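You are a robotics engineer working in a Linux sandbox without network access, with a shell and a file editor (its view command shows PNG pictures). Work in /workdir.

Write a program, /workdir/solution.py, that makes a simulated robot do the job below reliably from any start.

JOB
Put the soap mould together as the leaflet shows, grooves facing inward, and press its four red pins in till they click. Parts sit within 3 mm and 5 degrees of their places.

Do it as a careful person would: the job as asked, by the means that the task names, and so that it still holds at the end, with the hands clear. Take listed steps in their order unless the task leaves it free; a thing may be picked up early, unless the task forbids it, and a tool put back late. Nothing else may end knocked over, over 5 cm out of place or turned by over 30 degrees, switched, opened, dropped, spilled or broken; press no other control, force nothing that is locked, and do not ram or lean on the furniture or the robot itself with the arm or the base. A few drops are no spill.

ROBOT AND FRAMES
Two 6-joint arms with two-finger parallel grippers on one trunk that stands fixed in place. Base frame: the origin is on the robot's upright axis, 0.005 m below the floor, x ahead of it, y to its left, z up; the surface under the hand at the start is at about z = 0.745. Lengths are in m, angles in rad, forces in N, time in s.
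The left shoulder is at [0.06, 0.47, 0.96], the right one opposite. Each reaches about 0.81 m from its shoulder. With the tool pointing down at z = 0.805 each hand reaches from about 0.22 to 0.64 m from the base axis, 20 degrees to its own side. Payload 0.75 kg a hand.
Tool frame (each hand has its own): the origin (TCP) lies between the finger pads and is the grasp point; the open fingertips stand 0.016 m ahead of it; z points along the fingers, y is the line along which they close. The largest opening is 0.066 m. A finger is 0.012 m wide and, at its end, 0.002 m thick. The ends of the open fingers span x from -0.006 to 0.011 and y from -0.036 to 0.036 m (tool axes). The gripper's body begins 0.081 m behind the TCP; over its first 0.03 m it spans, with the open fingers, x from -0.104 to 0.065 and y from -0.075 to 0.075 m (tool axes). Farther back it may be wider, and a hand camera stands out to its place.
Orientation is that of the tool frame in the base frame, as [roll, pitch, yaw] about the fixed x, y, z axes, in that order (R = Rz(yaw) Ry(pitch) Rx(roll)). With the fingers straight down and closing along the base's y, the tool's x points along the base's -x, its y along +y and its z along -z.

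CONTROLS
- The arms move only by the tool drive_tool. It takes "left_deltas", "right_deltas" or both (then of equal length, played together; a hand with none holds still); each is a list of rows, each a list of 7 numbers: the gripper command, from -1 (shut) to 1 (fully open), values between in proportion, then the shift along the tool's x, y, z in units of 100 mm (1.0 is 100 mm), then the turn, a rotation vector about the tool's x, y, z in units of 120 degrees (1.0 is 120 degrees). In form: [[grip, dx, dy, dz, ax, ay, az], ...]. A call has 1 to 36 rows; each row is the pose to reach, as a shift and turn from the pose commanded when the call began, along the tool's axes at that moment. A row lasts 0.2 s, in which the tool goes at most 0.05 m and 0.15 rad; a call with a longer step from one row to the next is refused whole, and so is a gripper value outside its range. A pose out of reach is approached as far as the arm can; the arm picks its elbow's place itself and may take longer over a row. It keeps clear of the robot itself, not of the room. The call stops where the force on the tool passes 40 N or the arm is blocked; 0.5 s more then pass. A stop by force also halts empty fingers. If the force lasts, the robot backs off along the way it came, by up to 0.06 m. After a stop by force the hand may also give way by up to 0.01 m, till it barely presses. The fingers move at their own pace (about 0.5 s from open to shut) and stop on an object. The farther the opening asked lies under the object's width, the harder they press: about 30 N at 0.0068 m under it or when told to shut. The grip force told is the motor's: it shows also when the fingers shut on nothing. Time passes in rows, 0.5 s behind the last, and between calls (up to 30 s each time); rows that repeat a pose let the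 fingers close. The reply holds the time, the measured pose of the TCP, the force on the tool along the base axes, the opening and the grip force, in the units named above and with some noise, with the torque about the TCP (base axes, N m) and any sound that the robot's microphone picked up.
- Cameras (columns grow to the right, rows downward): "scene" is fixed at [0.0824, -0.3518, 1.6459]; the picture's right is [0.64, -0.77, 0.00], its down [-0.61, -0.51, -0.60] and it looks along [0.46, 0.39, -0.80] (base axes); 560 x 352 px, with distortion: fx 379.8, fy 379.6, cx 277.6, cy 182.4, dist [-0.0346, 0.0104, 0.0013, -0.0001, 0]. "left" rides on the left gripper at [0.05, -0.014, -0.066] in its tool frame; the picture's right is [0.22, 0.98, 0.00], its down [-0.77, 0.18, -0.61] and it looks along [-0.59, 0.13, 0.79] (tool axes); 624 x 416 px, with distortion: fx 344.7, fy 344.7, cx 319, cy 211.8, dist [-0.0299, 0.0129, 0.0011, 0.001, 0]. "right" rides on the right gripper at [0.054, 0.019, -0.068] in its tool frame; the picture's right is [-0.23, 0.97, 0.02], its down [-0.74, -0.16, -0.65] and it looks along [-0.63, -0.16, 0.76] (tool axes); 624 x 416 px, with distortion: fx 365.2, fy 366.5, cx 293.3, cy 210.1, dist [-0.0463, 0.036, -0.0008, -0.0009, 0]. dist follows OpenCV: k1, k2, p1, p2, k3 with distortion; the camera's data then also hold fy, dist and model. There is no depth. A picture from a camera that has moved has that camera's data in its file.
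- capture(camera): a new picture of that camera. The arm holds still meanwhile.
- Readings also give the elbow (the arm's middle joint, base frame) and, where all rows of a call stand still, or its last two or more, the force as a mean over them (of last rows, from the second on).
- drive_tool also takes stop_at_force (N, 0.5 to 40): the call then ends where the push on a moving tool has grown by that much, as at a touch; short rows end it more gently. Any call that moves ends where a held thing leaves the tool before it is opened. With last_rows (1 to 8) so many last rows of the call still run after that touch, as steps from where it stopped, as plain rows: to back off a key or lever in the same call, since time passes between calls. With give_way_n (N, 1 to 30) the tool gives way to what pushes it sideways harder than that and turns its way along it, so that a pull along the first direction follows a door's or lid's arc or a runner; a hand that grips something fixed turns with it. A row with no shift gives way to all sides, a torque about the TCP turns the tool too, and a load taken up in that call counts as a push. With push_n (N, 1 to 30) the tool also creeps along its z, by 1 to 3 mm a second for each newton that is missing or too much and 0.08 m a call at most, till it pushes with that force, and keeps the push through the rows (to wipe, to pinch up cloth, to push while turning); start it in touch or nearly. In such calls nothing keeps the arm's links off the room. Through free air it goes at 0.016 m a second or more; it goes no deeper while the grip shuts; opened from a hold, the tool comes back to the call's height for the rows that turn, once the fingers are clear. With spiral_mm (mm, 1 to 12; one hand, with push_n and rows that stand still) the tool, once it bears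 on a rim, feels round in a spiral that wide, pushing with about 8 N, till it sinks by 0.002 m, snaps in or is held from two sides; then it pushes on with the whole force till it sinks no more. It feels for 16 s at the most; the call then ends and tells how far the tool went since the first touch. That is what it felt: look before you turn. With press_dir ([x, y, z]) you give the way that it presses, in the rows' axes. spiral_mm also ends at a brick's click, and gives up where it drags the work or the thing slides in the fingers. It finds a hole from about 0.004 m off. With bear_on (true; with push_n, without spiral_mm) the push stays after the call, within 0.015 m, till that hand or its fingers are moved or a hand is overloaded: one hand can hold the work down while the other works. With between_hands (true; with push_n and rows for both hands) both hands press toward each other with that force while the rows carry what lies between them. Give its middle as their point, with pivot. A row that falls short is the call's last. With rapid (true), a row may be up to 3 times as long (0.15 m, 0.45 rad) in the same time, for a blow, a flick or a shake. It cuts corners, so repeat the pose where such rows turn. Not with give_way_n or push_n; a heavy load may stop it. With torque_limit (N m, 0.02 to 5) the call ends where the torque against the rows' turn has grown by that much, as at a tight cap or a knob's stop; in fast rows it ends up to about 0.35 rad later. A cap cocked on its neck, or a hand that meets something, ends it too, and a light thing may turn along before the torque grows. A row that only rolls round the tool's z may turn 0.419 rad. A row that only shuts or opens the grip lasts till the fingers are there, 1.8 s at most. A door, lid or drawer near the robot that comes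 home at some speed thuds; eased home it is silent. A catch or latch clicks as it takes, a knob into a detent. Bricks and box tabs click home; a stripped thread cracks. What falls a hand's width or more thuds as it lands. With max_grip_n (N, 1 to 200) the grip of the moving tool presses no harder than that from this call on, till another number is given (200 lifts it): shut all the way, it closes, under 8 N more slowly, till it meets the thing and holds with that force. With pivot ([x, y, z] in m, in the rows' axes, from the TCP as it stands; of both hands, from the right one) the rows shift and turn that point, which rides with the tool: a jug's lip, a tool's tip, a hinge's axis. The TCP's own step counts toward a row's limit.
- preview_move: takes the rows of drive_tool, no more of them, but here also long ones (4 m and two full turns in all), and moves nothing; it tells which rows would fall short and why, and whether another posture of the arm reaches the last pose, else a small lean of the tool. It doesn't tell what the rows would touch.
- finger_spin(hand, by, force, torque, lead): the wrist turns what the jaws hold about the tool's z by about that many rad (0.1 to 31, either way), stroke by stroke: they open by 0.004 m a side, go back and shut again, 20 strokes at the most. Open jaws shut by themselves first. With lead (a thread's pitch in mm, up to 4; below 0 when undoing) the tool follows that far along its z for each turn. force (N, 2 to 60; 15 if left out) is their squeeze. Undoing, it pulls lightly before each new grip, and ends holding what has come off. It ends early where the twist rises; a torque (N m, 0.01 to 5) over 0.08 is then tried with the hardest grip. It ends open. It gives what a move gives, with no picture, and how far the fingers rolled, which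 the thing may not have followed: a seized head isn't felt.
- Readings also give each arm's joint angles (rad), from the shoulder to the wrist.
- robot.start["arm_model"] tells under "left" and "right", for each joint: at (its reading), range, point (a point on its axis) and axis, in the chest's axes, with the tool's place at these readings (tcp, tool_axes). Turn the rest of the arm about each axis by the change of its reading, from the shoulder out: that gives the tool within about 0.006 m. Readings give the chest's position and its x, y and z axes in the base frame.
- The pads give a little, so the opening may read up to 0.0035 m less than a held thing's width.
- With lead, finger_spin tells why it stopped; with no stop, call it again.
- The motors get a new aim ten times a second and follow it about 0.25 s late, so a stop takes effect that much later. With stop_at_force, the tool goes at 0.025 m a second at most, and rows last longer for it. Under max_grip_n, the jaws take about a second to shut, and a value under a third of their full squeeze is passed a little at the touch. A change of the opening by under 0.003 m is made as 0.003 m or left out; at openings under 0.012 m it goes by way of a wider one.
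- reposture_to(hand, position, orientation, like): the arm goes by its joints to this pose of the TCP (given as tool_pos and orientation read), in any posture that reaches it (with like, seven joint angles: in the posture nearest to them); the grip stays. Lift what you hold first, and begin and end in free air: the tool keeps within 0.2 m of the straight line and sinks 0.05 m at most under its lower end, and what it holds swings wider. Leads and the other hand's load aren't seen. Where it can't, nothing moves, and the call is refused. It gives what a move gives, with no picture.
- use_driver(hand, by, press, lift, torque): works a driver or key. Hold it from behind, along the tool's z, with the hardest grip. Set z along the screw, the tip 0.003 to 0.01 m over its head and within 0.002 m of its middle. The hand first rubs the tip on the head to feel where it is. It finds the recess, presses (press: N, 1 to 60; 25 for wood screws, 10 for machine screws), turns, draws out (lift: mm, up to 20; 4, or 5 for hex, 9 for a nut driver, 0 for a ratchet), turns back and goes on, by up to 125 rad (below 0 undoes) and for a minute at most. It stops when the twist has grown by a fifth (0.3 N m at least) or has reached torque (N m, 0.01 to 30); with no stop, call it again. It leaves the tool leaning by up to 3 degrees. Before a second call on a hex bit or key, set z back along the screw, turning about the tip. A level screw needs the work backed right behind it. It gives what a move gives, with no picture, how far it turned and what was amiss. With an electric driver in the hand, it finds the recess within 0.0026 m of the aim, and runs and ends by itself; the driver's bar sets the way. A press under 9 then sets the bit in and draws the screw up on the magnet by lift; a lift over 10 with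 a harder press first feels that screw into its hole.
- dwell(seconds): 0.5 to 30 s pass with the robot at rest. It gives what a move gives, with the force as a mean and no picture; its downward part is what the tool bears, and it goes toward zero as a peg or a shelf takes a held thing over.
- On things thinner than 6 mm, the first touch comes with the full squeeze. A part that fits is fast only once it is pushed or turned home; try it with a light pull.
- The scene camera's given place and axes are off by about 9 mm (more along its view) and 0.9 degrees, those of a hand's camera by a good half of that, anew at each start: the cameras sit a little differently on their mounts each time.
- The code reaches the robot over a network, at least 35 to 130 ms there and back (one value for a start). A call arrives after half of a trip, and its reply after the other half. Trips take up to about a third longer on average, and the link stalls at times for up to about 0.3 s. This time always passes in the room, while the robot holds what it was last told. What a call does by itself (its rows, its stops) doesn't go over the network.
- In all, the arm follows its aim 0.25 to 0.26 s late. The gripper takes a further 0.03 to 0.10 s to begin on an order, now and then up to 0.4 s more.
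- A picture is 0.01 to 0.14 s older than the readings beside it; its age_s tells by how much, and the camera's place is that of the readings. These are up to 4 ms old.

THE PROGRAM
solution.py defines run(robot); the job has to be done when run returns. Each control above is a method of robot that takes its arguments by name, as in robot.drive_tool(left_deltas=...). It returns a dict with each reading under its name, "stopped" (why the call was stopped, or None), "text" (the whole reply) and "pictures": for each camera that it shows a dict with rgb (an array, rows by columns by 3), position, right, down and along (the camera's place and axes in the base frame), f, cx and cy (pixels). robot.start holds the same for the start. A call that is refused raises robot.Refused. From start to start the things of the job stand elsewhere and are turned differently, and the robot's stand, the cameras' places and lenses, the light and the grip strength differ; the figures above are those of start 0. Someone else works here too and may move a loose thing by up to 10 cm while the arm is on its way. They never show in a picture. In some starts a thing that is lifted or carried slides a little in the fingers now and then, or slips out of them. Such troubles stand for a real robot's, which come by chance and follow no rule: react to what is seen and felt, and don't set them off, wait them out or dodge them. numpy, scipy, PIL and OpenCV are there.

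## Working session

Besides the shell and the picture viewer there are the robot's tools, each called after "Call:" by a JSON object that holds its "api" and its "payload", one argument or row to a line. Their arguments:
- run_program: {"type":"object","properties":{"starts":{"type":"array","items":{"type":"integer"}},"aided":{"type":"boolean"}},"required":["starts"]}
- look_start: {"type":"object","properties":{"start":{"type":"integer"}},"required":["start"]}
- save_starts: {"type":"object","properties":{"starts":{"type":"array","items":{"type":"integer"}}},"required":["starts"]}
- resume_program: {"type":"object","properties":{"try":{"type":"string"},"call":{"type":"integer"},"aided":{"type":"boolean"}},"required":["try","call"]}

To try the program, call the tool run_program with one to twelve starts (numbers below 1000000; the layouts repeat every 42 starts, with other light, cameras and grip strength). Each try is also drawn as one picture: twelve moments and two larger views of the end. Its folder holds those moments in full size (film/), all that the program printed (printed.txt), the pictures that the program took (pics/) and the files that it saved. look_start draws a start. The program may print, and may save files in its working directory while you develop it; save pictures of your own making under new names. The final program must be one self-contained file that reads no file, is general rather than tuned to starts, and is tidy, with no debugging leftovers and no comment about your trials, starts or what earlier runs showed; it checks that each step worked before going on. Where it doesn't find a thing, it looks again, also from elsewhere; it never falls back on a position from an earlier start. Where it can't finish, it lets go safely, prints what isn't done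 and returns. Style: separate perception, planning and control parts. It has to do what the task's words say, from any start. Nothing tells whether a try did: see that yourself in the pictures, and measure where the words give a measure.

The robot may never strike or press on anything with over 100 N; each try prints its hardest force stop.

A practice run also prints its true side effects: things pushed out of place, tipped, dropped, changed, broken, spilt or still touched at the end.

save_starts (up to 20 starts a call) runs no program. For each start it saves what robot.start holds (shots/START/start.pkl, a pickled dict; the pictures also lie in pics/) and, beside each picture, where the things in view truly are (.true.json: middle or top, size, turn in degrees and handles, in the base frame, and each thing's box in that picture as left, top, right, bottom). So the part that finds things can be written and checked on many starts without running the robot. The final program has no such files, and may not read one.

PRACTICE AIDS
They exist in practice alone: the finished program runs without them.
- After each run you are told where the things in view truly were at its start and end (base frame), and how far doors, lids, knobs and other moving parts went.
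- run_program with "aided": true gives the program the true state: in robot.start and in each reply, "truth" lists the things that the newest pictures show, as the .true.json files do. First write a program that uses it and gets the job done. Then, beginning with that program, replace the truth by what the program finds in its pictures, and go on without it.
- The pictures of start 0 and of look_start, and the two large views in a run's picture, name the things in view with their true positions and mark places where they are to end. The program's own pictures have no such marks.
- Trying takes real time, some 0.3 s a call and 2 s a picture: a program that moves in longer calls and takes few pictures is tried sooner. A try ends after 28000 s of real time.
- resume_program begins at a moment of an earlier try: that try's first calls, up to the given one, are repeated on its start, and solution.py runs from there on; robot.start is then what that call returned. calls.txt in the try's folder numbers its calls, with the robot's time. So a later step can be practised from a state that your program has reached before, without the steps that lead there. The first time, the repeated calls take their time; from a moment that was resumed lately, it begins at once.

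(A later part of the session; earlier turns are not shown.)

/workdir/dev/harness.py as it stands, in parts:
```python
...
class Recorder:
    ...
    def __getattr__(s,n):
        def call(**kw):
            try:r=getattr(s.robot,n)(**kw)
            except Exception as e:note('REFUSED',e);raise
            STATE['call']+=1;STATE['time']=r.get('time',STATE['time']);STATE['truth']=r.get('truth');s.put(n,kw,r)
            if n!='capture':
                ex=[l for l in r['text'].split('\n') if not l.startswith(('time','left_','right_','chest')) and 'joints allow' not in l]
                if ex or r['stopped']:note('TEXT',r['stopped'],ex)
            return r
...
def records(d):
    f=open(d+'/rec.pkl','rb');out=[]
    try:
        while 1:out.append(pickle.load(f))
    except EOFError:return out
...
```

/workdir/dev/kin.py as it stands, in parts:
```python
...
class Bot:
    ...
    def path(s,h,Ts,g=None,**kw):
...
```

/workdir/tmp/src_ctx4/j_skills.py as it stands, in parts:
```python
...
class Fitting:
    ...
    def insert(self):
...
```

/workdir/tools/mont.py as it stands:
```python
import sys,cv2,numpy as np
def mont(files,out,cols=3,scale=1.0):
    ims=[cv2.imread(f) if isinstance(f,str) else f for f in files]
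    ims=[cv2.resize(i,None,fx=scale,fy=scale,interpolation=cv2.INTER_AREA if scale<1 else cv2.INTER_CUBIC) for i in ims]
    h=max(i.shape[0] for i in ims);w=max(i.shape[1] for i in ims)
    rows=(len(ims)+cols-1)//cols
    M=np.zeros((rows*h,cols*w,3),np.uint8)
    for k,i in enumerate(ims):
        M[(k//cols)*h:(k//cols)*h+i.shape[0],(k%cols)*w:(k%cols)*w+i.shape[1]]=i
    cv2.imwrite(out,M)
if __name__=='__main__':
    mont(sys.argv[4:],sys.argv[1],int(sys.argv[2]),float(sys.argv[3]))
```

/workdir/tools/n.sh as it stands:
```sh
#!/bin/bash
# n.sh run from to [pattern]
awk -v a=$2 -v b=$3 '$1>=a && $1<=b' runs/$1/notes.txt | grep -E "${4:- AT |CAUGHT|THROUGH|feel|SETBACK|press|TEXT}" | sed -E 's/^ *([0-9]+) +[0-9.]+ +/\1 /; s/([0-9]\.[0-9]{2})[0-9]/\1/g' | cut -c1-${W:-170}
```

```bash
cd /workdir; W=200 tools/n.sh 021_start10 488 900 "ROUTE|CAUGHT|THROUGH|SETBACK|press|TEXT|PLACED|grip|END"
```

```text
488 ROUTE 0.3 pin>2 L h60 a48d
507 THROUGH pin 2 (51.7, 'short wall') attempt 0
508 press 6 0.11 [0.3 1.6 43.3 0.3 1.1 43.3] [0.9 -0.6 2.7]
509 press 6 0.49 [0.4 3.1 39.4 0.1 2.1 39.4] [-0.3 -2.1 3.2]
510 press 6 -0.30 [0.4 4.4 33.9 -0.2 3.1 33.8] [0.4 -2.6 2.5]
511 press 6 1.04 [-0.3 5.2 29.3 -0.9 3.3 29.3] [-2.4 -1.5 3.3]
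512 press 6 2.31 [0.8 5.6 25.0 -0.2 3.5 25.0] [-0.3 -4.1 5.0]
513 press 6 1.39 [2.1 6.7 20.8 0.7 3.9 20.8] [-1.8 -4.5 3.8]
514 press 6 0.51 [2.0 7.7 15.7 0.5 4.4 15.6] [-0.9 -5.7 3.2]
515 press 6 2.47 [2.7 8.4 12.3 0.8 4.6 12.2] [-1.0 -7.1 4.9]
516 press 6 3.04 [3.0 8.6 10.2 1.0 4.5 10.0] [-3.5 -5.6 5.4]
517 press 6 5.34 [3.0 8.8 9.3 1.0 4.5 9.2] [-4.8 -5.0 7.6]
518 press 9 9.85 [3.9 8.4 7.5 1.5 4.1 7.3] [-3.8 -4.6 12.3]
519 press 9 11.34 [3.9 8.3 6.7 1.5 4.0 6.5] [-5.0 -4.8 13.7]
520 press 12 14.52 [4.2 8.3 6.5 1.7 4.0 6.3] [-1.5 -5.7 17.5]
521 press 15 18.27 [4.3 8.3 6.5 1.8 4.0 6.3] [-0.6 -5.3 21.4]
522 press 18 19.67 [4.5 8.4 6.4 1.8 4.1 6.2] [-2.9 -5.2 22.5]
523 press 21 22.90 [4.6 8.4 6.4 1.9 4.0 6.2] [-2.6 -6.1 25.9]
524 press 24 26.00 [5.1 8.3 6.4 2.1 3.8 6.2] [-0.4 -5.5 29.2]
525 press 27 28.95 [5.3 8.3 6.3 2.2 3.8 6.1] [-1.7 -6.0 32.4]
526 TEXT None ['heard: snap']
526 press 30 26.90 [5.4 8.5 0.8 1.8 3.6 0.6] [-5.5 -6.2 29.1]
527 press 30 30.14 [5.4 8.5 0.8 1.8 3.6 0.6] [-3.8 -5.7 33.2]
528 press 33 35.06 [5.6 8.6 0.6 1.9 3.6 0.3] [-4.8 -4.8 38.3]
534 PLACED pin 2 0.62 [-6.8 5.2 1.8 -1.9 1.8 1.5]
534 ROUTE 5.6 pin>3 L h23 a100u > R h57 a25u
542 grip 6.50 7.17 33.30
543 ROUTE 4.4 pin>3 L h22 a100u > R h57 a25u
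552 grip 17.80 19.30 33.60
554 ROUTE 0.2 pin>3 R h55 a25u
584 THROUGH pin 3 (51.7, 'short wall') attempt 0
585 press 6 -0.10 [-2.5 2.2 44.3 -0.8 1.1 44.3] [1.9 4.4 2.9]
586 press 6 0.01 [-2.9 -1.7 35.0 -1.2 -1.9 35.0] [3.5 7.2 3.4]
587 press 6 5.36 [-1.7 -4.5 31.2 -0.1 -4.3 31.2] [-2.2 -1.5 6.1]
588 press 6 7.32 [-1.7 -4.5 31.1 -0.1 -4.3 31.1] [2.5 5.5 10.4]
589 press 9 9.13 [-1.6 -4.6 30.8 -0.2 -4.4 30.8] [0.3 3.6 11.4]
590 press 12 10.50 [-2.1 -5.2 28.1 -0.6 -4.9 28.1] [0.3 2.7 12.0]
591 press 12 11.72 [-2.1 -5.2 28.1 -0.6 -4.9 28.1] [7.2 11.2 15.8]
592 press 15 14.78 [-2.1 -5.2 28.0 -0.6 -4.9 28.0] [3.1 5.1 17.2]
593 press 18 16.20 [-2.1 -5.0 27.8 -0.8 -5.1 27.8] [9.5 13.3 21.0]
594 press 21 17.74 [-1.8 -4.7 27.7 -0.8 -5.0 27.7] [7.5 9.9 21.7]
595 press 24 21.24 [-1.1 -4.3 27.2 -0.5 -4.8 27.2] [10.2 15.0 26.2]
596 press 27 20.02 [-1.2 -4.0 25.8 -0.9 -4.6 25.8] [3.0 7.5 22.7]
597 press 30 23.24 [-1.0 -3.7 24.2 -1.0 -4.4 24.2] [10.1 14.5 28.0]
598 press 30 23.19 [-1.0 -3.6 23.9 -1.0 -4.3 23.9] [7.2 13.0 27.6]
599 press 33 23.90 [-1.1 -3.6 23.6 -1.2 -4.3 23.6] [6.7 12.5 27.9]
605 PLACED pin 3 0.70 [-0.6 -0.0 23.9 -0.2 0.1 23.9]
605 ROUTE 6.8 pin>1 L h21 a72d > R h58 a40d
612 grip 6.50 7.17 32.70
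613 ROUTE 5.7 pin>1 L h22 a72d > R h58 a40d
622 grip 17.80 19.30 32.70
624 ROUTE 0.5 pin>1 R h57 a40d
645 THROUGH pin 1 (51.7, 'short wall') attempt 0
646 press 6 0.65 [-0.1 -1.8 41.7 -3.0 -3.7 41.6] [4.4 5.3 3.3]
647 press 6 5.36 [-2.7 -3.9 35.8 -4.8 -5.5 35.7] [8.3 8.6 9.2]
648 press 6 5.61 [-3.4 -4.6 35.7 -5.1 -6.5 35.7] [1.6 0.9 7.1]
649 press 9 7.02 [-3.5 -4.9 35.6 -5.1 -6.7 35.5] [10.6 10.3 10.6]
650 press 12 9.41 [-3.7 -4.9 35.5 -5.1 -7.1 35.5] [6.5 6.4 11.5]
651 press 15 10.64 [-3.7 -5.0 35.3 -5.0 -7.2 35.3] [14.0 14.0 14.4]
652 press 18 13.46 [-3.7 -5.0 35.2 -4.6 -7.6 35.1] [10.0 10.3 15.9]
653 press 21 14.29 [-3.9 -5.1 34.9 -4.5 -7.9 34.8] [13.5 14.2 17.4]
654 press 24 18.18 [-4.3 -6.0 34.1 -4.6 -8.6 34.0] [6.1 5.8 19.8]
655 TEXT stopped in row 3 (right hand): the force on the tool passed its limit at 40 N (the readings are from after the stop); the commanded pose is now the measured one ['stops so far: 1, the hardest
655 press 27 -2.40 [-5.0 -5.6 33.6 -4.9 -8.6 33.5] [3.5 3.9 0.8]
656 TEXT None ['stops so far: 1, the hardest at 40 N']
656 press 30 16.33 [-5.4 -6.5 32.9 -5.0 -9.5 32.8] [12.6 13.1 19.9]
657 TEXT None ['stops so far: 1, the hardest at 40 N']
657 press 33 17.99 [-6.2 -7.8 31.8 -5.5 -10.4 31.8] [7.9 6.9 19.8]
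658 TEXT None ['stops so far: 1, the hardest at 40 N']
659 TEXT None ['stops so far: 1, the hardest at 40 N']
660 TEXT None ['stops so far: 1, the hardest at 40 N']
661 TEXT None ['stops so far: 1, the hardest at 40 N']
663 PLACED pin 1 0.27 [1.6 -10.1 32.3 3.0 -6.4 32.2]
663 ROUTE 10.1 pin>0 L h59 a60d
664 TEXT None ['stops so far: 1, the hardest at 40 N']
666 TEXT None ['stops so far: 1, the hardest at 40 N']
668 TEXT None ['stops so far: 1, the hardest at 40 N']
669 TEXT stopped in row 4 (left hand): the force on the tool passed its limit at 47 N (the readings are from after the stop); the commanded pose is now the measured one ['stops so far: 2, the hardest 
669 SETBACK the left hand met something
670 TEXT None ['stops so far: 2, the hardest at 47 N']
671 TEXT None ['stops so far: 2, the hardest at 47 N']
673 TEXT None ['stops so far: 2, the hardest at 47 N']
675 TEXT None ['stops so far: 2, the hardest at 47 N']
677 TEXT None ['stops so far: 2, the hardest at 47 N']
679 TEXT None ['stops so far: 2, the hardest at 47 N']
681 TEXT None ['stops so far: 2, the hardest at 47 N']
683 TEXT None ['stops so far: 2, the hardest at 47 N']
685 TEXT None ['stops so far: 2, the hardest at 47 N']
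687 TEXT None ['stops so far: 2, the hardest at 47 N']
688 TEXT None ['stops so far: 2, the hardest at 47 N']
690 TEXT None ['stops so far: 2, the hardest at 47 N']
692 TEXT None ['stops so far: 2, the hardest at 47 N']
694 TEXT None ['stops so far: 2, the hardest at 47 N']
696 TEXT None ['stops so far: 2, the hardest at 47 N']
698 TEXT None ['stops so far: 2, the hardest at 47 N']
700 TEXT None ['stops so far: 2, the hardest at 47 N']
701 TEXT None ['stops so far: 2, the hardest at 47 N']
703 TEXT None ['stops so far: 2, the hardest at 47 N']
705 TEXT None ['stops so far: 2, the hardest at 47 N']
707 TEXT None ['stops so far: 2, the hardest at 47 N']
709 TEXT None ['stops so far: 2, the hardest at 47 N']
711 TEXT None ['stops so far: 2, the hardest at 47 N']
713 TEXT None ['stops so far: 2, the hardest at 47 N']
715 TEXT None ['stops so far: 2, the hardest at 47 N']
716 TEXT None ['stops so far: 2, the hardest at 47 N']
718 TEXT None ['stops so far: 2, the hardest at 47 N']
720 TEXT None ['stops so far: 2, the hardest at 47 N']
722 TEXT None ['stops so far: 2, the hardest at 47 N']
724 TEXT None ['stops so far: 2, the hardest at 47 N']
726 TEXT None ['stops so far: 2, the hardest at 47 N']
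728 TEXT None ['stops so far: 2, the hardest at 47 N']
730 TEXT None ['stops so far: 2, the hardest at 47 N']
730 ROUTE 10.6 pin>0 L h59 a60d
731 TEXT None ['stops so far: 2, the hardest at 47 N']
733 TEXT None ['stops so far: 2, the hardest at 47 N']
735 TEXT None ['stops so far: 2, the hardest at 47 N']
736 TEXT stopped in row 4 (left hand): the force on the tool passed its limit at 42 N (the readings are from after the stop); the commanded pose is now the measured one ['stops so far: 3, the hardest 
736 SETBACK the left hand met something
737 TEXT None ['stops so far: 3, the hardest at 47 N']
738 TEXT None ['stops so far: 3, the hardest at 47 N']
740 TEXT None ['stops so far: 3, the hardest at 47 N']
742 TEXT None ['stops so far: 3, the hardest at 47 N']
744 TEXT None ['stops so far: 3, the hardest at 47 N']
746 TEXT None ['stops so far: 3, the hardest at 47 N']
748 TEXT None ['stops so far: 3, the hardest at 47 N']
750 TEXT None ['stops so far: 3, the hardest at 47 N']
752 TEXT None ['stops so far: 3, the hardest at 47 N']
754 TEXT None ['stops so far: 3, the hardest at 47 N']
755 TEXT None ['stops so far: 3, the hardest at 47 N']
757 TEXT None ['stops so far: 3, the hardest at 47 N']
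759 TEXT None ['stops so far: 3, the hardest at 47 N']
761 TEXT None ['stops so far: 3, the hardest at 47 N']
763 TEXT None ['stops so far: 3, the hardest at 47 N']
765 TEXT None ['stops so far: 3, the hardest at 47 N']
767 TEXT None ['stops so far: 3, the hardest at 47 N']
768 TEXT None ['stops so far: 3, the hardest at 47 N']
770 TEXT None ['stops so far: 3, the hardest at 47 N']
772 TEXT None ['stops so far: 3, the hardest at 47 N']
774 TEXT None ['stops so far: 3, the hardest at 47 N']
776 TEXT None ['stops so far: 3, the hardest at 47 N']
778 TEXT None ['stops so far: 3, the hardest at 47 N']
780 TEXT None ['stops so far: 3, the hardest at 47 N']
782 TEXT None ['stops so far: 3, the hardest at 47 N']
783 TEXT None ['stops so far: 3, the hardest at 47 N']
785 TEXT None ['stops so far: 3, the hardest at 47 N']
787 TEXT None ['stops so far: 3, the hardest at 47 N']
789 TEXT stopped in row 9 (right hand): the force on the tool passed its limit at 42 N (the readings are from after the stop); the commanded pose is now the measured one ['stops so far: 4, the hardest
789 SETBACK the right arm was stopped on its way
789 END cpu 49.08 real 486.25
```

View /workdir/runs/021_start10/film.png

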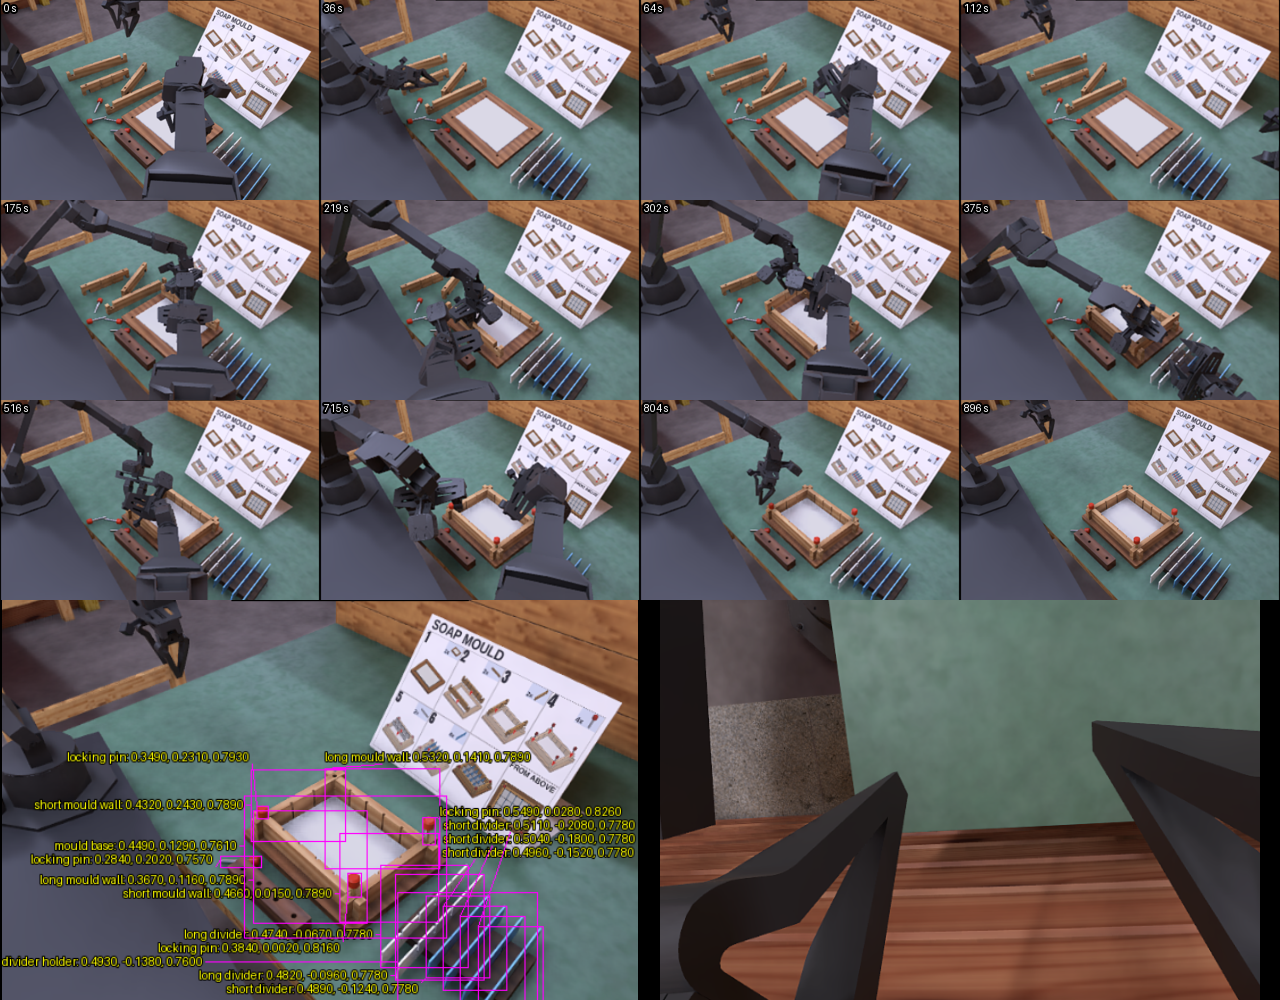

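```bash
cd /workdir && sed -i "s/and 'joints allow' not in l\]/and 'joints allow' not in l and 'stops so far' not in l]/" dev/harness.py; for s in 3 7 8 9 12; do echo == $s; awk '/ROUTE.*pin/{f=1} f' runs/020_start$s/notes.txt | grep -E " AT |THROUGH|CAUGHT|TEXT" | grep -v "stops so far" | sed -E 's/^ *([0-9]+) +[0-9.]+ +/\1 /; s/([0-9]\.[0-9]{2})[0-9]/\1/g' | cut -c1-130 | head -16; done; cat dev/tr.py
```

```text
== 3
786 AT 52.32 [-1.0 -3.5 76.5 -0.5 -3.7 76.5] push -1.63
789 AT 52.32 [0.1 -3.1 65.0 0.9 -3.1 65.0] push -0.23
795 AT 52.32 [-0.2 0.4 55.2 -0.9 -0.1 55.2] push -0.18
798 AT 52.32 [0.1 0.2 51.1 -0.6 0.2 51.1] push -0.42
798 CAUGHT pin 2 (51.7, 'short wall') [51.1]
801 AT 52.32 [-0.5 0.3 51.1 -0.7 0.2 51.1] push 0.52
801 THROUGH pin 2 (51.7, 'short wall') attempt 0
808 AT 30.56 [0.4 -0.3 33.7 0.3 0.5 33.7] push 0.05
811 AT 30.56 [1.5 -0.7 31.9 0.9 0.2 31.9] push 3.31
811 CAUGHT pin 2 (30.20000000000003, 'long wall') [31.9]
821 AT 30.56 [1.1 -0.9 30.9 -0.6 0.2 30.9] push 1.77
824 AT 30.56 [-1.5 -0.2 32.3 -1.5 0.0 32.3] push -9.49
826 AT 30.56 [-1.1 -0.6 32.9 -1.5 0.0 32.9] push -9.49
832 AT 30.56 [0.1 -0.2 32.9 -0.1 0.3 32.9] push -1.97
835 AT 30.56 [0.8 -0.8 29.3 -0.4 -0.5 29.3] push 3.25
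835 THROUGH pin 2 (30.20000000000003, 'long wall') attempt 1
== 7
370 AT 53.03 [4.6 -0.8 70.6 2.7 0.4 70.6] push -6.25
373 AT 53.03 [0.6 1.1 64.2 0.5 1.1 64.2] push -0.91
380 AT 53.03 [-0.2 0.0 55.4 -1.4 -0.1 55.4] push -0.43
386 AT 53.03 [-0.1 0.1 56.0 -0.1 -1.0 55.9] push -0.31
389 AT 53.03 [-1.0 -0.6 50.0 -1.0 -0.3 50.0] push -0.97
389 THROUGH pin 3 (51.7, 'short wall') attempt 0
398 AT 30.97 [-1.2 -0.2 34.6 -0.2 0.0 34.6] push -0.15
402 AT 30.97 [0.0 -0.2 32.9 0.7 -0.4 32.8] push 0.44
405 AT 30.97 [0.1 -0.4 28.2 0.6 -1.0 28.2] push -0.88
405 THROUGH pin 3 (30.20000000000003, 'long wall') attempt 0
410 AT 10.15 [1.2 0.3 27.2 1.6 -0.4 27.2] push 3.69
417 AT 10.15 [0.4 4.8 24.8 -0.3 2.0 24.7] push 10.69
424 AT 10.15 [0.8 5.9 24.7 -0.1 1.7 24.6] push 12.19
431 AT 10.15 [0.8 5.3 24.6 -0.4 2.1 24.5] push 11.06
434 AT 10.15 [1.0 5.3 24.5 -0.1 2.1 24.5] push 5.87
437 AT 10.15 [1.2 4.6 24.4 0.4 2.5 24.3] push 6.28
== 8
510 AT 50.38 [4.1 -3.7 74.0 3.4 -2.6 74.0] push -0.80
513 AT 50.38 [1.6 0.1 62.4 0.8 -0.2 62.4] push -0.44
521 AT 50.38 [-0.1 1.2 53.9 0.4 0.2 53.9] push 0.35
527 AT 50.38 [-0.5 -0.2 52.3 -0.2 -0.2 52.3] push 0.06
530 AT 50.38 [0.4 -0.6 47.6 -0.0 -0.1 47.6] push -0.40
530 THROUGH pin 3 (51.7, 'short wall') attempt 0
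536 AT 29.43 [-0.3 -0.7 32.7 -0.1 -0.2 32.7] push 2.03
541 AT 29.43 [-0.3 -1.0 32.4 -0.2 -0.1 32.4] push 1.18
548 AT 29.43 [-0.2 -1.1 32.0 -0.2 0.0 32.0] push 0.91
554 AT 29.43 [-0.2 -0.8 32.0 -0.2 0.7 32.0] push 2.09
557 AT 29.43 [-0.4 -0.1 30.7 -0.5 3.3 30.6] push 5.02
557 CAUGHT pin 3 (30.20000000000003, 'long wall') [30.7]
567 AT 29.43 [-0.3 0.5 30.0 0.3 4.5 29.9] push 1.51
570 AT 29.43 [1.0 0.4 34.7 1.2 2.1 34.6] push -0.61
573 AT 29.43 [1.3 0.8 32.5 1.2 2.3 32.4] push 1.29
580 AT 29.43 [1.2 2.1 31.9 1.2 1.9 31.9] push 1.68
== 9
643 AT 50.40 [0.3 0.3 79.4 -1.5 -3.4 79.3] push -0.53
651 AT 50.40 [-3.8 0.7 82.7 -2.1 1.2 82.7] push 0.17
654 AT 50.40 [1.5 1.1 64.0 1.7 1.7 64.0] push -6.62
660 AT 50.40 [-0.1 -0.6 53.5 0.9 -0.5 53.5] push -0.41
663 AT 50.40 [-0.4 -0.5 53.3 0.7 -0.5 53.3] push 0.06
666 AT 50.40 [-1.8 -2.8 47.7 -0.2 -1.4 47.6] push 0.69
666 THROUGH pin 3 (51.7, 'short wall') attempt 0
675 AT 29.44 [-1.4 -1.7 33.0 0.3 1.0 33.0] push 0.69
680 AT 29.44 [-0.5 -0.7 31.5 0.9 -0.2 31.5] push -3.70
684 AT 29.44 [-0.7 -0.6 31.6 1.1 0.2 31.6] push -0.48
688 AT 29.44 [-0.6 -0.4 31.6 1.4 0.4 31.5] push -1.17
691 AT 29.44 [-0.7 -0.3 28.3 1.5 0.8 28.2] push 1.18
691 CAUGHT pin 3 (30.20000000000003, 'long wall') [28.3]
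694 AT 29.44 [-0.9 -0.3 28.0 1.5 0.9 27.9] push 2.45
694 THROUGH pin 3 (30.20000000000003, 'long wall') attempt 0
701 AT 9.65 [0.4 -0.0 24.4 3.0 0.9 24.4] push 6.16
== 12
404 AT 50.25 [-1.4 -0.3 78.1 0.1 0.8 78.0] push 1.43
408 AT 50.25 [-1.7 -2.4 60.6 -1.1 -0.0 60.5] push -1.83
416 AT 50.25 [0.5 0.7 51.5 0.7 3.0 51.5] push -3.24
423 AT 50.25 [-0.2 0.9 52.9 -0.4 2.4 52.8] push -4.25
427 AT 50.25 [-0.6 -0.2 53.3 -1.1 1.6 53.3] push -1.63
434 AT 50.25 [1.5 -2.2 48.8 1.4 -1.3 48.8] push -3.08
437 AT 50.25 [-0.5 -0.6 48.9 0.1 -0.5 48.9] push -2.24
437 THROUGH pin 1 (51.7, 'short wall') attempt 0
445 AT 29.35 [0.3 -1.0 30.4 1.3 -0.7 30.4] push 0.17
451 AT 29.35 [0.4 -0.7 31.0 0.6 0.4 31.0] push 0.56
454 AT 29.35 [0.3 -0.5 31.3 0.3 0.8 31.3] push -0.20
457 AT 29.35 [-0.3 -0.0 29.3 -0.2 1.2 29.3] push 2.11
457 CAUGHT pin 1 (30.20000000000003, 'long wall') [29.3]
464 AT 29.35 [-0.4 0.8 26.9 0.2 2.1 26.9] push -1.68
464 THROUGH pin 1 (30.20000000000003, 'long wall') attempt 0
472 AT 9.62 [-0.2 1.8 20.1 1.6 1.9 20.1] push 5.62
"""tr.py run from to name : true places in the base's frame, changes only"""
from load import *
d,a,b,name=sys.argv[1],int(sys.argv[2]),int(sys.argv[3]),sys.argv[4]
seen=set();B=None
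for c,n,kw,r in records(d):
    T=r.get('truth') or []
    for t in T:
        if t['name']=='mould base':B=shift(*t['centre'][:2],t['foot_top_z'][0])@turn('z',((t['yaw']%180)-180)*DEG);bt=t
    for t in T:
        k=(t['name'],tuple(t['centre']),t['yaw'],tuple(t['foot_top_z']))
        if k in seen:continue
        seen.add(k)
        if a<=c<=b and (name in t['name'] or t['name']=='mould base') and B is not None:
            p=apply(inverse(B),t['centre'])/MM
            if (abs(p[0])<150 and abs(p[1])<120 and p[2]<110) or 'any' in sys.argv:print(c,t['name'],p.round(1),'yaw',t['yaw'],'z',((np.array(t['foot_top_z'])-B[2,3])/MM).round(),{k:v for k,v in t.items() if k not in('name','centre','yaw','foot_top_z','size','box','boxes')} if 'more' in sys.argv else '')
```

```bash
cd /workdir && export OPENBLAS_NUM_THREADS=1; python dev/tr.py runs/020_start7 400 520 "mould" | cut -c1-110 | head -50; python dev/tr.py runs/020_start7 400 520 "pin" | grep pin | cut -c1-110 | head -20;  W=130 tools/n.sh 020_start7 437 500 " AT "
```

```text
420 short mould wall [116.   1.  40.] yaw -1.0 z [18. 61.] 
452 long mould wall [ -1.5 -84.   40. ] yaw -91.0 z [18. 61.] 
467 short mould wall [-117.    1.   40.] yaw 179.0 z [18. 61.] 
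400 locking pin [118.5 -83.9  75. ] yaw 152.0 z [ 39. 111.] 
401 locking pin [119.5 -83.9  75. ] yaw 152.0 z [ 39. 111.] 
403 locking pin [118.5 -83.9  71. ] yaw 152.0 z [ 35. 107.] 
406 locking pin [118.5 -83.9  70. ] yaw 152.0 z [ 34. 106.] 
407 locking pin [117.5 -84.   70. ] yaw 151.0 z [ 34. 106.] 
408 locking pin [117.5 -84.   69. ] yaw 151.0 z [ 33. 105.] 
411 locking pin [116.4 -82.   67. ] yaw 153.0 z [ 31. 104.] 
414 locking pin [115.4 -82.   67. ] yaw 154.0 z [ 30. 103.] 
419 locking pin [115.4 -82.   67. ] yaw 155.0 z [ 30. 103.] 
425 locking pin [115.4 -82.   67. ] yaw 156.0 z [ 30. 103.] 
426 locking pin [115.4 -82.   66. ] yaw 155.0 z [ 30. 103.] 
427 locking pin [115.4 -82.   66. ] yaw 156.0 z [ 30. 103.] 
435 locking pin [115.4 -82.   66. ] yaw 154.0 z [ 30. 103.] 
438 locking pin [115.4 -82.   66. ] yaw 153.0 z [ 30. 103.] 
439 locking pin [115.4 -82.   66. ] yaw 152.0 z [ 30. 103.] 
444 locking pin [115.4 -82.   66. ] yaw 152.0 z [ 29. 102.] 
445 locking pin [115.4 -82.   65. ] yaw 152.0 z [ 28. 101.] 
453 locking pin [116.4 -82.   63. ] yaw 152.0 z [ 27. 100.] 
468 locking pin [116.4 -82.   63. ] yaw 151.0 z [ 27. 100.] 
471 locking pin [117.5 -83.   63. ] yaw 151.0 z [27. 99.] 
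437 AT 10.15 [1.2 4.6 24.4 0.4 2.5 24.3] push 6.28
443 AT 10.15 [1.4 4.4 24.3 0.8 1.8 24.3] push 4.62
450 AT 10.15 [1.3 4.4 22.8 0.7 2.1 22.8] push 9.89
457 AT 10.15 [1.2 4.4 21.2 0.3 1.9 21.2] push 8.81
464 AT 10.15 [1.2 4.5 21.2 0.3 1.8 21.1] push 7.91
467 AT 10.15 [1.2 4.7 21.2 0.2 1.7 21.1] push 8.41
470 AT 10.15 [1.1 3.4 20.9 1.1 2.0 20.9] push -4.82
476 AT 10.15 [0.4 0.7 20.8 0.9 -0.7 20.8] push 4.00
483 AT 10.15 [0.2 0.6 19.2 0.0 -0.7 19.2] push 9.75
490 AT 10.15 [0.1 0.3 19.1 -0.0 -0.7 19.1] push 9.10
497 AT 10.15 [-0.1 -0.0 19.0 -0.1 -0.8 19.0] push 7.90
500 AT 10.15 [-0.1 -0.1 19.0 -0.1 -0.8 19.0] push 6.79
```

```bash
cd /workdir && export OPENBLAS_NUM_THREADS=1; W=130 tools/n.sh 020_start7 500 720 " AT |SETB" | head -24; python - <<'EOF'
import sys;sys.path.insert(0,'dev')
from load import *
last={}
for c,n,kw,r in records('runs/020_start7'):
    if c<490:continue
    for t in r.get('truth') or []:
        if t['name']=='mould base' or (t['name']=='locking pin' and t['centre'][2]>.77):
            v=(t['centre'],t['foot_top_z'])
            if last.get(t['name'])!=v:
                last[t['name']]=v
                if c<600:print(c,t['name'],v)
EOF
```

```text
500 AT 10.15 [-0.1 -0.1 19.0 -0.1 -0.8 19.0] push 6.79
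503 AT 10.15 [-0.4 -1.3 19.0 0.1 -1.0 18.9] push -2.83
509 AT 10.15 [-0.8 0.0 18.7 -0.1 0.3 18.7] push 4.50
516 AT 10.15 [-0.6 0.7 17.2 -1.1 0.9 17.2] push 10.62
523 AT 10.15 [-0.7 0.1 17.1 -1.0 0.6 17.1] push 10.16
530 AT 10.15 [-0.5 0.4 16.9 -1.2 0.8 16.9] push 8.46
533 AT 10.15 [-0.7 -0.0 16.8 -1.2 0.8 16.8] push 8.76
536 AT 10.15 [-0.5 -0.1 16.8 -1.0 0.7 16.8] push -3.60
540 AT 10.15 [0.1 1.0 16.6 0.5 0.3 16.6] push 6.02
547 AT 10.15 [0.1 1.2 16.3 0.9 0.5 16.3] push 7.50
554 AT 10.15 [0.0 0.9 16.2 0.9 0.5 16.2] push 7.45
561 AT 10.15 [-0.1 0.7 16.2 0.8 0.5 16.2] push 6.91
564 AT 10.15 [-0.2 0.5 16.2 0.8 0.6 16.1] push 9.00
567 AT 10.15 [0.1 0.4 16.1 0.6 0.3 16.1] push 1.34
570 AT 10.15 [-1.3 0.6 16.1 -0.7 0.6 16.1] push 5.05
577 AT 10.15 [-1.3 0.2 16.1 -1.3 -0.3 16.1] push 7.21
584 AT 10.15 [-1.2 0.3 16.0 -1.3 -0.2 16.0] push 5.73
591 AT 10.15 [-1.1 0.3 16.0 -1.3 -0.1 16.0] push 4.76
594 AT 10.15 [-1.1 0.2 16.0 -1.3 -0.0 16.0] push 5.41
597 AT 10.15 [-1.1 0.3 16.0 -1.3 -0.1 16.0] push -6.66
600 AT 10.15 [-0.3 -0.9 16.0 -0.1 -1.9 16.0] push 2.23
607 AT 10.15 [-0.3 -1.0 16.0 -0.0 -1.9 16.0] push 3.95
614 AT 10.15 [-0.2 -1.0 16.0 0.1 -1.8 16.0] push 3.96
621 AT 10.15 [-0.2 -0.8 16.0 0.1 -1.7 16.0] push 4.61
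490 locking pin ([0.392, -0.058, 0.809], [0.773, 0.845])
490 mould base ([0.478, 0.057, 0.76], [0.748, 0.771])
507 locking pin ([0.393, -0.058, 0.809], [0.773, 0.845])
510 locking pin ([0.393, -0.058, 0.808], [0.771, 0.844])
524 locking pin ([0.393, -0.058, 0.807], [0.771, 0.844])
527 locking pin ([0.393, -0.057, 0.807], [0.771, 0.844])
534 locking pin ([0.393, -0.058, 0.807], [0.771, 0.844])
537 locking pin ([0.393, -0.058, 0.807], [0.771, 0.843])
544 locking pin ([0.393, -0.058, 0.807], [0.77, 0.843])
573 locking pin ([0.393, -0.058, 0.807], [0.771, 0.843])
574 locking pin ([0.392, -0.058, 0.807], [0.771, 0.843])
575 locking pin ([0.392, -0.058, 0.807], [0.77, 0.843])
579 locking pin ([0.392, -0.057, 0.807], [0.77, 0.843])
598 locking pin ([0.392, -0.058, 0.807], [0.77, 0.843])
```

```bash
cd /workdir && export OPENBLAS_NUM_THREADS=1; W=130 tools/n.sh 020_start7 621 720 " AT |SETB" | head -24; python - <<'EOF'
import sys;sys.path.insert(0,'dev')
from load import *
for run,a in (('runs/020_start7',600),('runs/021_start10',500)):
  last={}
  for c,n,kw,r in records(run):
    if c<a:continue
    for t in r.get('truth') or []:
        if t['name']=='mould base' or (t['name']=='locking pin' and t['centre'][2]>.77):
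            v=(t['centre'],t['foot_top_z'],t['size'])
            if last.get(t['name'])!=v:
                last[t['name']]=v
                if c<a+(120 if a==600 else 35):print(c,t['name'][:5],v)
EOF
```

```text
621 AT 10.15 [-0.2 -0.8 16.0 0.1 -1.7 16.0] push 4.61
624 AT 10.15 [-0.2 -0.7 16.0 0.1 -1.7 16.0] push 5.61
627 AT 10.15 [0.0 -1.2 15.8 0.2 -0.8 15.7] push -6.07
630 AT 10.15 [-0.1 0.1 15.7 0.8 0.6 15.7] push -2.04
637 AT 10.15 [-0.2 1.1 14.1 0.6 0.8 14.1] push 9.20
644 AT 10.15 [-0.1 1.2 13.7 -0.4 1.3 13.7] push 10.99
651 AT 10.15 [-0.0 1.5 13.6 -0.5 1.8 13.6] push 11.91
654 AT 10.15 [-0.1 1.6 13.1 -0.7 1.9 13.1] push 15.18
657 AT 10.15 [0.3 1.3 13.1 -0.3 1.8 13.1] push 3.49
660 AT 10.15 [-1.5 -0.4 13.0 -2.0 0.4 13.0] push 9.83
667 AT 10.15 [-1.7 -0.1 12.8 -1.5 0.3 12.8] push 7.32
674 AT 10.15 [-1.6 -0.2 12.7 -1.5 0.4 12.7] push 7.17
681 AT 10.15 [-1.5 -0.2 12.5 -1.9 0.2 12.5] push 7.29
684 AT 10.15 [-1.6 -0.2 10.9 -2.2 0.6 10.9] push 13.24
687 AT 10.15 [-1.6 -0.6 11.1 -2.0 0.7 11.1] push -4.03
689 AT 10.15 [0.7 -1.0 11.1 0.3 0.7 11.1] push -4.03
696 AT 10.15 [0.6 -0.8 11.2 1.5 -0.2 11.2] push -0.26
703 AT 10.15 [0.7 -0.8 11.2 0.5 0.3 11.2] push -0.09
707 AT 10.15 [0.3 -1.1 11.2 0.0 0.7 11.2] push -1.49
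710 AT 10.15 [-0.1 -1.1 11.2 -0.3 0.9 11.2] push 2.73
713 AT 10.15 [-0.9 -1.2 12.6 -0.1 0.1 12.5] push -12.26
713 SETBACK the pin does not go in
718 SETBACK the mould is not to be found
600 locki ([0.392, -0.058, 0.807], [0.77, 0.843], [0.02, 0.02, 0.072])
600 mould ([0.478, 0.057, 0.76], [0.748, 0.771], [0.294, 0.228, 0.023])
602 mould ([0.479, 0.057, 0.76], [0.748, 0.771], [0.294, 0.228, 0.023])
610 locki ([0.392, -0.058, 0.806], [0.77, 0.843], [0.02, 0.02, 0.072])
625 locki ([0.393, -0.058, 0.806], [0.77, 0.843], [0.02, 0.02, 0.072])
631 locki ([0.392, -0.058, 0.806], [0.77, 0.842], [0.02, 0.02, 0.072])
632 locki ([0.393, -0.058, 0.806], [0.77, 0.842], [0.02, 0.02, 0.072])
635 locki ([0.393, -0.058, 0.805], [0.769, 0.841], [0.02, 0.02, 0.072])
636 locki ([0.393, -0.058, 0.805], [0.768, 0.841], [0.02, 0.02, 0.072])
638 locki ([0.393, -0.057, 0.804], [0.768, 0.841], [0.02, 0.02, 0.072])
652 locki ([0.393, -0.057, 0.804], [0.767, 0.84], [0.02, 0.02, 0.072])
661 locki ([0.393, -0.057, 0.803], [0.767, 0.84], [0.02, 0.02, 0.072])
682 locki ([0.393, -0.057, 0.802], [0.765, 0.838], [0.02, 0.02, 0.072])
691 locki ([0.393, -0.058, 0.802], [0.765, 0.838], [0.02, 0.02, 0.072])
700 locki ([0.393, -0.057, 0.802], [0.765, 0.838], [0.02, 0.02, 0.072])
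705 locki ([0.393, -0.056, 0.802], [0.765, 0.838], [0.02, 0.02, 0.072])
705 mould ([0.479, 0.058, 0.76], [0.748, 0.771], [0.294, 0.228, 0.023])
708 locki ([0.394, -0.056, 0.802], [0.765, 0.838], [0.02, 0.02, 0.072])
708 mould ([0.48, 0.059, 0.76], [0.748, 0.771], [0.294, 0.228, 0.023])
711 locki ([0.391, -0.051, 0.804], [0.768, 0.84], [0.02, 0.02, 0.072])
711 mould ([0.479, 0.062, 0.761], [0.748, 0.773], [0.294, 0.228, 0.023])
714 locki ([0.388, -0.052, 0.854], [0.817, 0.891], [0.02, 0.02, 0.072])
714 mould ([0.471, 0.057, 0.788], [0.746, 0.83], [0.294, 0.228, 0.023])
715 locki ([0.387, -0.052, 0.855], [0.817, 0.892], [0.02, 0.02, 0.072])
715 mould ([0.471, 0.057, 0.788], [0.746, 0.831], [0.294, 0.228, 0.023])
717 locki ([0.387, -0.052, 0.855], [0.818, 0.892], [0.02, 0.02, 0.072])
717 mould ([0.471, 0.057, 0.789], [0.746, 0.831], [0.294, 0.228, 0.023])
719 locki ([0.381, -0.055, 0.912], [0.874, 0.951], [0.02, 0.02, 0.072])
719 mould ([0.455, 0.043, 0.822], [0.746, 0.898], [0.294, 0.228, 0.023])
500 locki ([0.347, 0.226, 0.847], [0.812, 0.883], [0.019, 0.019, 0.071])
500 mould ([0.449, 0.129, 0.761], [0.75, 0.772], [0.291, 0.225, 0.022])
503 locki ([0.347, 0.227, 0.847], [0.812, 0.883], [0.019, 0.019, 0.071])
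505 locki ([0.348, 0.227, 0.841], [0.806, 0.877], [0.019, 0.019, 0.071])
508 locki ([0.348, 0.227, 0.836], [0.8, 0.871], [0.019, 0.019, 0.071])
509 locki ([0.347, 0.228, 0.832], [0.796, 0.867], [0.019, 0.019, 0.071])
510 locki ([0.347, 0.23, 0.826], [0.791, 0.862], [0.019, 0.019, 0.071])
511 locki ([0.346, 0.23, 0.822], [0.786, 0.857], [0.019, 0.019, 0.071])
512 locki ([0.347, 0.23, 0.817], [0.782, 0.853], [0.019, 0.019, 0.071])
513 locki ([0.348, 0.23, 0.813], [0.778, 0.849], [0.019, 0.019, 0.071])
514 locki ([0.347, 0.231, 0.808], [0.772, 0.844], [0.019, 0.019, 0.071])
515 locki ([0.347, 0.231, 0.805], [0.769, 0.84], [0.019, 0.019, 0.071])
516 locki ([0.347, 0.231, 0.802], [0.767, 0.838], [0.019, 0.019, 0.071])
517 locki ([0.347, 0.231, 0.802], [0.766, 0.837], [0.019, 0.019, 0.071])
518 locki ([0.348, 0.23, 0.8], [0.764, 0.836], [0.019, 0.019, 0.071])
518 mould ([0.449, 0.13, 0.761], [0.75, 0.772], [0.291, 0.225, 0.022])
519 locki ([0.348, 0.23, 0.799], [0.763, 0.835], [0.019, 0.019, 0.071])
526 locki ([0.348, 0.23, 0.793], [0.758, 0.829], [0.019, 0.019, 0.071])
529 locki ([0.35, 0.232, 0.793], [0.758, 0.829], [0.019, 0.019, 0.071])
529 mould ([0.45, 0.131, 0.761], [0.75, 0.772], [0.291, 0.225, 0.022])
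530 locki ([0.349, 0.232, 0.793], [0.758, 0.829], [0.019, 0.019, 0.071])
```

```bash
cd /workdir && export OPENBLAS_NUM_THREADS=1; cat dev/jt.py; sed -n 1,75p src/b_robot.py
```

```text
from load import *
np.set_printoptions(precision=1)
d=sys.argv[1];side=sys.argv[2];a,b=int(sys.argv[3]),int(sys.argv[4])
R=records(d);q=None
arm=Arm(side,np.eye(4),None)
for c,n,kw,r in R:
    if n=='capture':continue
    q1=read_joints(r,side)
    if a<=c<=b and f'{side}_deltas' in kw:
        rows=np.array(kw[f'{side}_deltas']);T=link_frames(q)[-1]
        dq=solve_joints(T@nudge(np.eye(4),rows[-1,1:]*np.repeat([.1,120*DEG],3)))-q
        arm.joints=q1;wrist=apply(arm.tool(),[0,0,-WRIST_TO_TCP])
        tq=-arm.jacobian(wrist).T@np.r_[r[f'{side}_ft_force'],r[f'{side}_wrist_torque']]
        print(c,len(rows),'cmd',dq*1e3,'got',(q1-q)*1e3,'tq',(tq*[10,1,1,10,10,10]))
    q=q1
print(q)
# ==================================================================================================
# Models: the arms and hands
# ==================================================================================================

SHOULDER = {"left": (0.06, 0.47, 0.96), "right": (0.06, -0.47, 0.96)}
UPPER_ARM, ELBOW_CRANK, FOREARM, WRIST_TO_TCP = 0.30585, 0.19595, 0.3, 0.1998
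JOINT_LOW = np.array([-1.9, -1.0, 0.48, -2.4, 0.28, -2.97])  # well off the ends and singularities
JOINT_HIGH = np.array([1.9, 1.2, 2.6, 2.4, 2.12, 2.97])
REST = np.array([0, -0.4, 2.15, 0, 1.3, 0])  # a posture out of the way
PLATFORM = np.array([[-1, -1, 0], [0.16, 1, 0.84]])  # the box that carries the shoulders
FINGERTIP = 0.016  # ahead of the TCP
FULL_OPENING, EMPTY_OPENING = 0.066, 0.0009

# Expected size of the errors that calibration finds: joint zeros, shoulder mount, camera mount.
ERROR_SPREAD = np.array([0.012] * 3 + [0.035] * 3 + [0.005, 0.005, 0.002, 0.004, 0.004]
                        + [0.005] * 3 + [0.005] * 3)

# Cross-sections of a finger: z, half width, inner face, outer face (from the edge of the opening).
FINGER = np.array([[16, 6, 0, 2.2], [0, 12, 1.2, 7.5], [-20, 20, 2.8, 14], [-42, 29, 4.5, 21],
                   [-55, 28, 5.5, 25], [-62, 20, 5.5, 25], [-73, 20, 5.5, 25]]) * MM
FINGER_BALLS = np.array([[0, 2, 10, 8], [0, 4, -1, 12], [0, 7, -15, 17], [-10, 11, -34, 18],
                         [10, 11, -34, 18], [0, 14, -58, 26]]) * MM
# Balls (x, y, z, radius) round the gripper's rail, its motor, the wrist and the spare camera.
HAND_BALLS = np.array(
    [[x, y, -85, 19] for x in (-14, 12) for y in (-62, -37, -12, 12, 37, 62)]
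    + [[-14, 0, -116, 32], [0, 0, -155, 42], [0, 0, -200, 40], [-55, 0, -125, 18]]
    + [[x, y, z, 17] for x, z in ((-103, -112), (-82, -121)) for y in (-11, 11)]) * MM


def link_frames(joints):
    """The frames of the six joints and of the TCP, from the shoulder."""
    q = np.moveaxis(np.asarray(joints), -1, 0)
    steps = (turn("z", q[0]), turn("y", q[1] + ELBOW_CRANK),
             shift(z=UPPER_ARM) @ turn("y", q[2] - ELBOW_CRANK), shift(z=FOREARM) @ turn("z", q[3]),
             turn("y", q[4]), turn("z", q[5]), shift(z=WRIST_TO_TCP))
    return list(itertools.accumulate(steps, np.matmul))


def solve_joints(tcp):
    """Elbow-up joint angles for TCP poses from the shoulder; the arm is straight where too short."""
    wrist = tcp[..., :3, 3] - WRIST_TO_TCP * tcp[..., :3, 2]
    x, y, z = np.moveaxis(wrist, -1, 0)
    cosine = (x * x + y * y + z * z - UPPER_ARM ** 2 - FOREARM ** 2) / (2 * UPPER_ARM * FOREARM)
    waist, bend = np.arctan2(y, x), np.arccos(np.clip(cosine, -1, 1))
    lean = (np.arctan2(np.hypot(x, y), z)
            - np.arctan2(FOREARM * np.sin(bend), UPPER_ARM + FOREARM * np.cos(bend)))
    rest = turn("y", -lean - bend) @ turn("z", -waist) @ tcp
    return np.stack([waist, lean - ELBOW_CRANK, bend + ELBOW_CRANK,
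                     np.arctan2(rest[..., 1, 2], rest[..., 0, 2]),
                     np.arccos(np.clip(rest[..., 2, 2], -1, 1)),
                     np.arctan2(rest[..., 2, 1], -rest[..., 2, 0])], -1)


def joint_margin(joints):
    """How far the tightest joint lies inside its working range."""
    return np.minimum(joints - JOINT_LOW, JOINT_HIGH - joints).min(-1)


def finger_points(opening, heights):
    """Points on the edges of the two fingers (2 x n x 3) at these heights along the tool's z."""
    half, inner, outer = (np.interp(-heights, -FINGER[:, 0], FINGER[:, k]) for k in (1, 2, 3))
    points = np.concatenate([np.c_[x, y + opening / 2, heights]
                             for x in (-half, half) for y in (inner, outer)])
    return np.array([points, points * [1, -1, 1]])


class Arm:
    """What is known of one arm: its calibration and its present posture."""

    def __init__(self, side, eye, picture):
        self.side, self.nominal_eye = side, eye
        self.picture = picture  # any one from its camera, for the lens's data
        self.joints = np.zeros(6)
        self.opening = FULL_OPENING
        self.load, self.hold = None, np.eye(4)  # the part in the hand, and its pose from the TCP
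```

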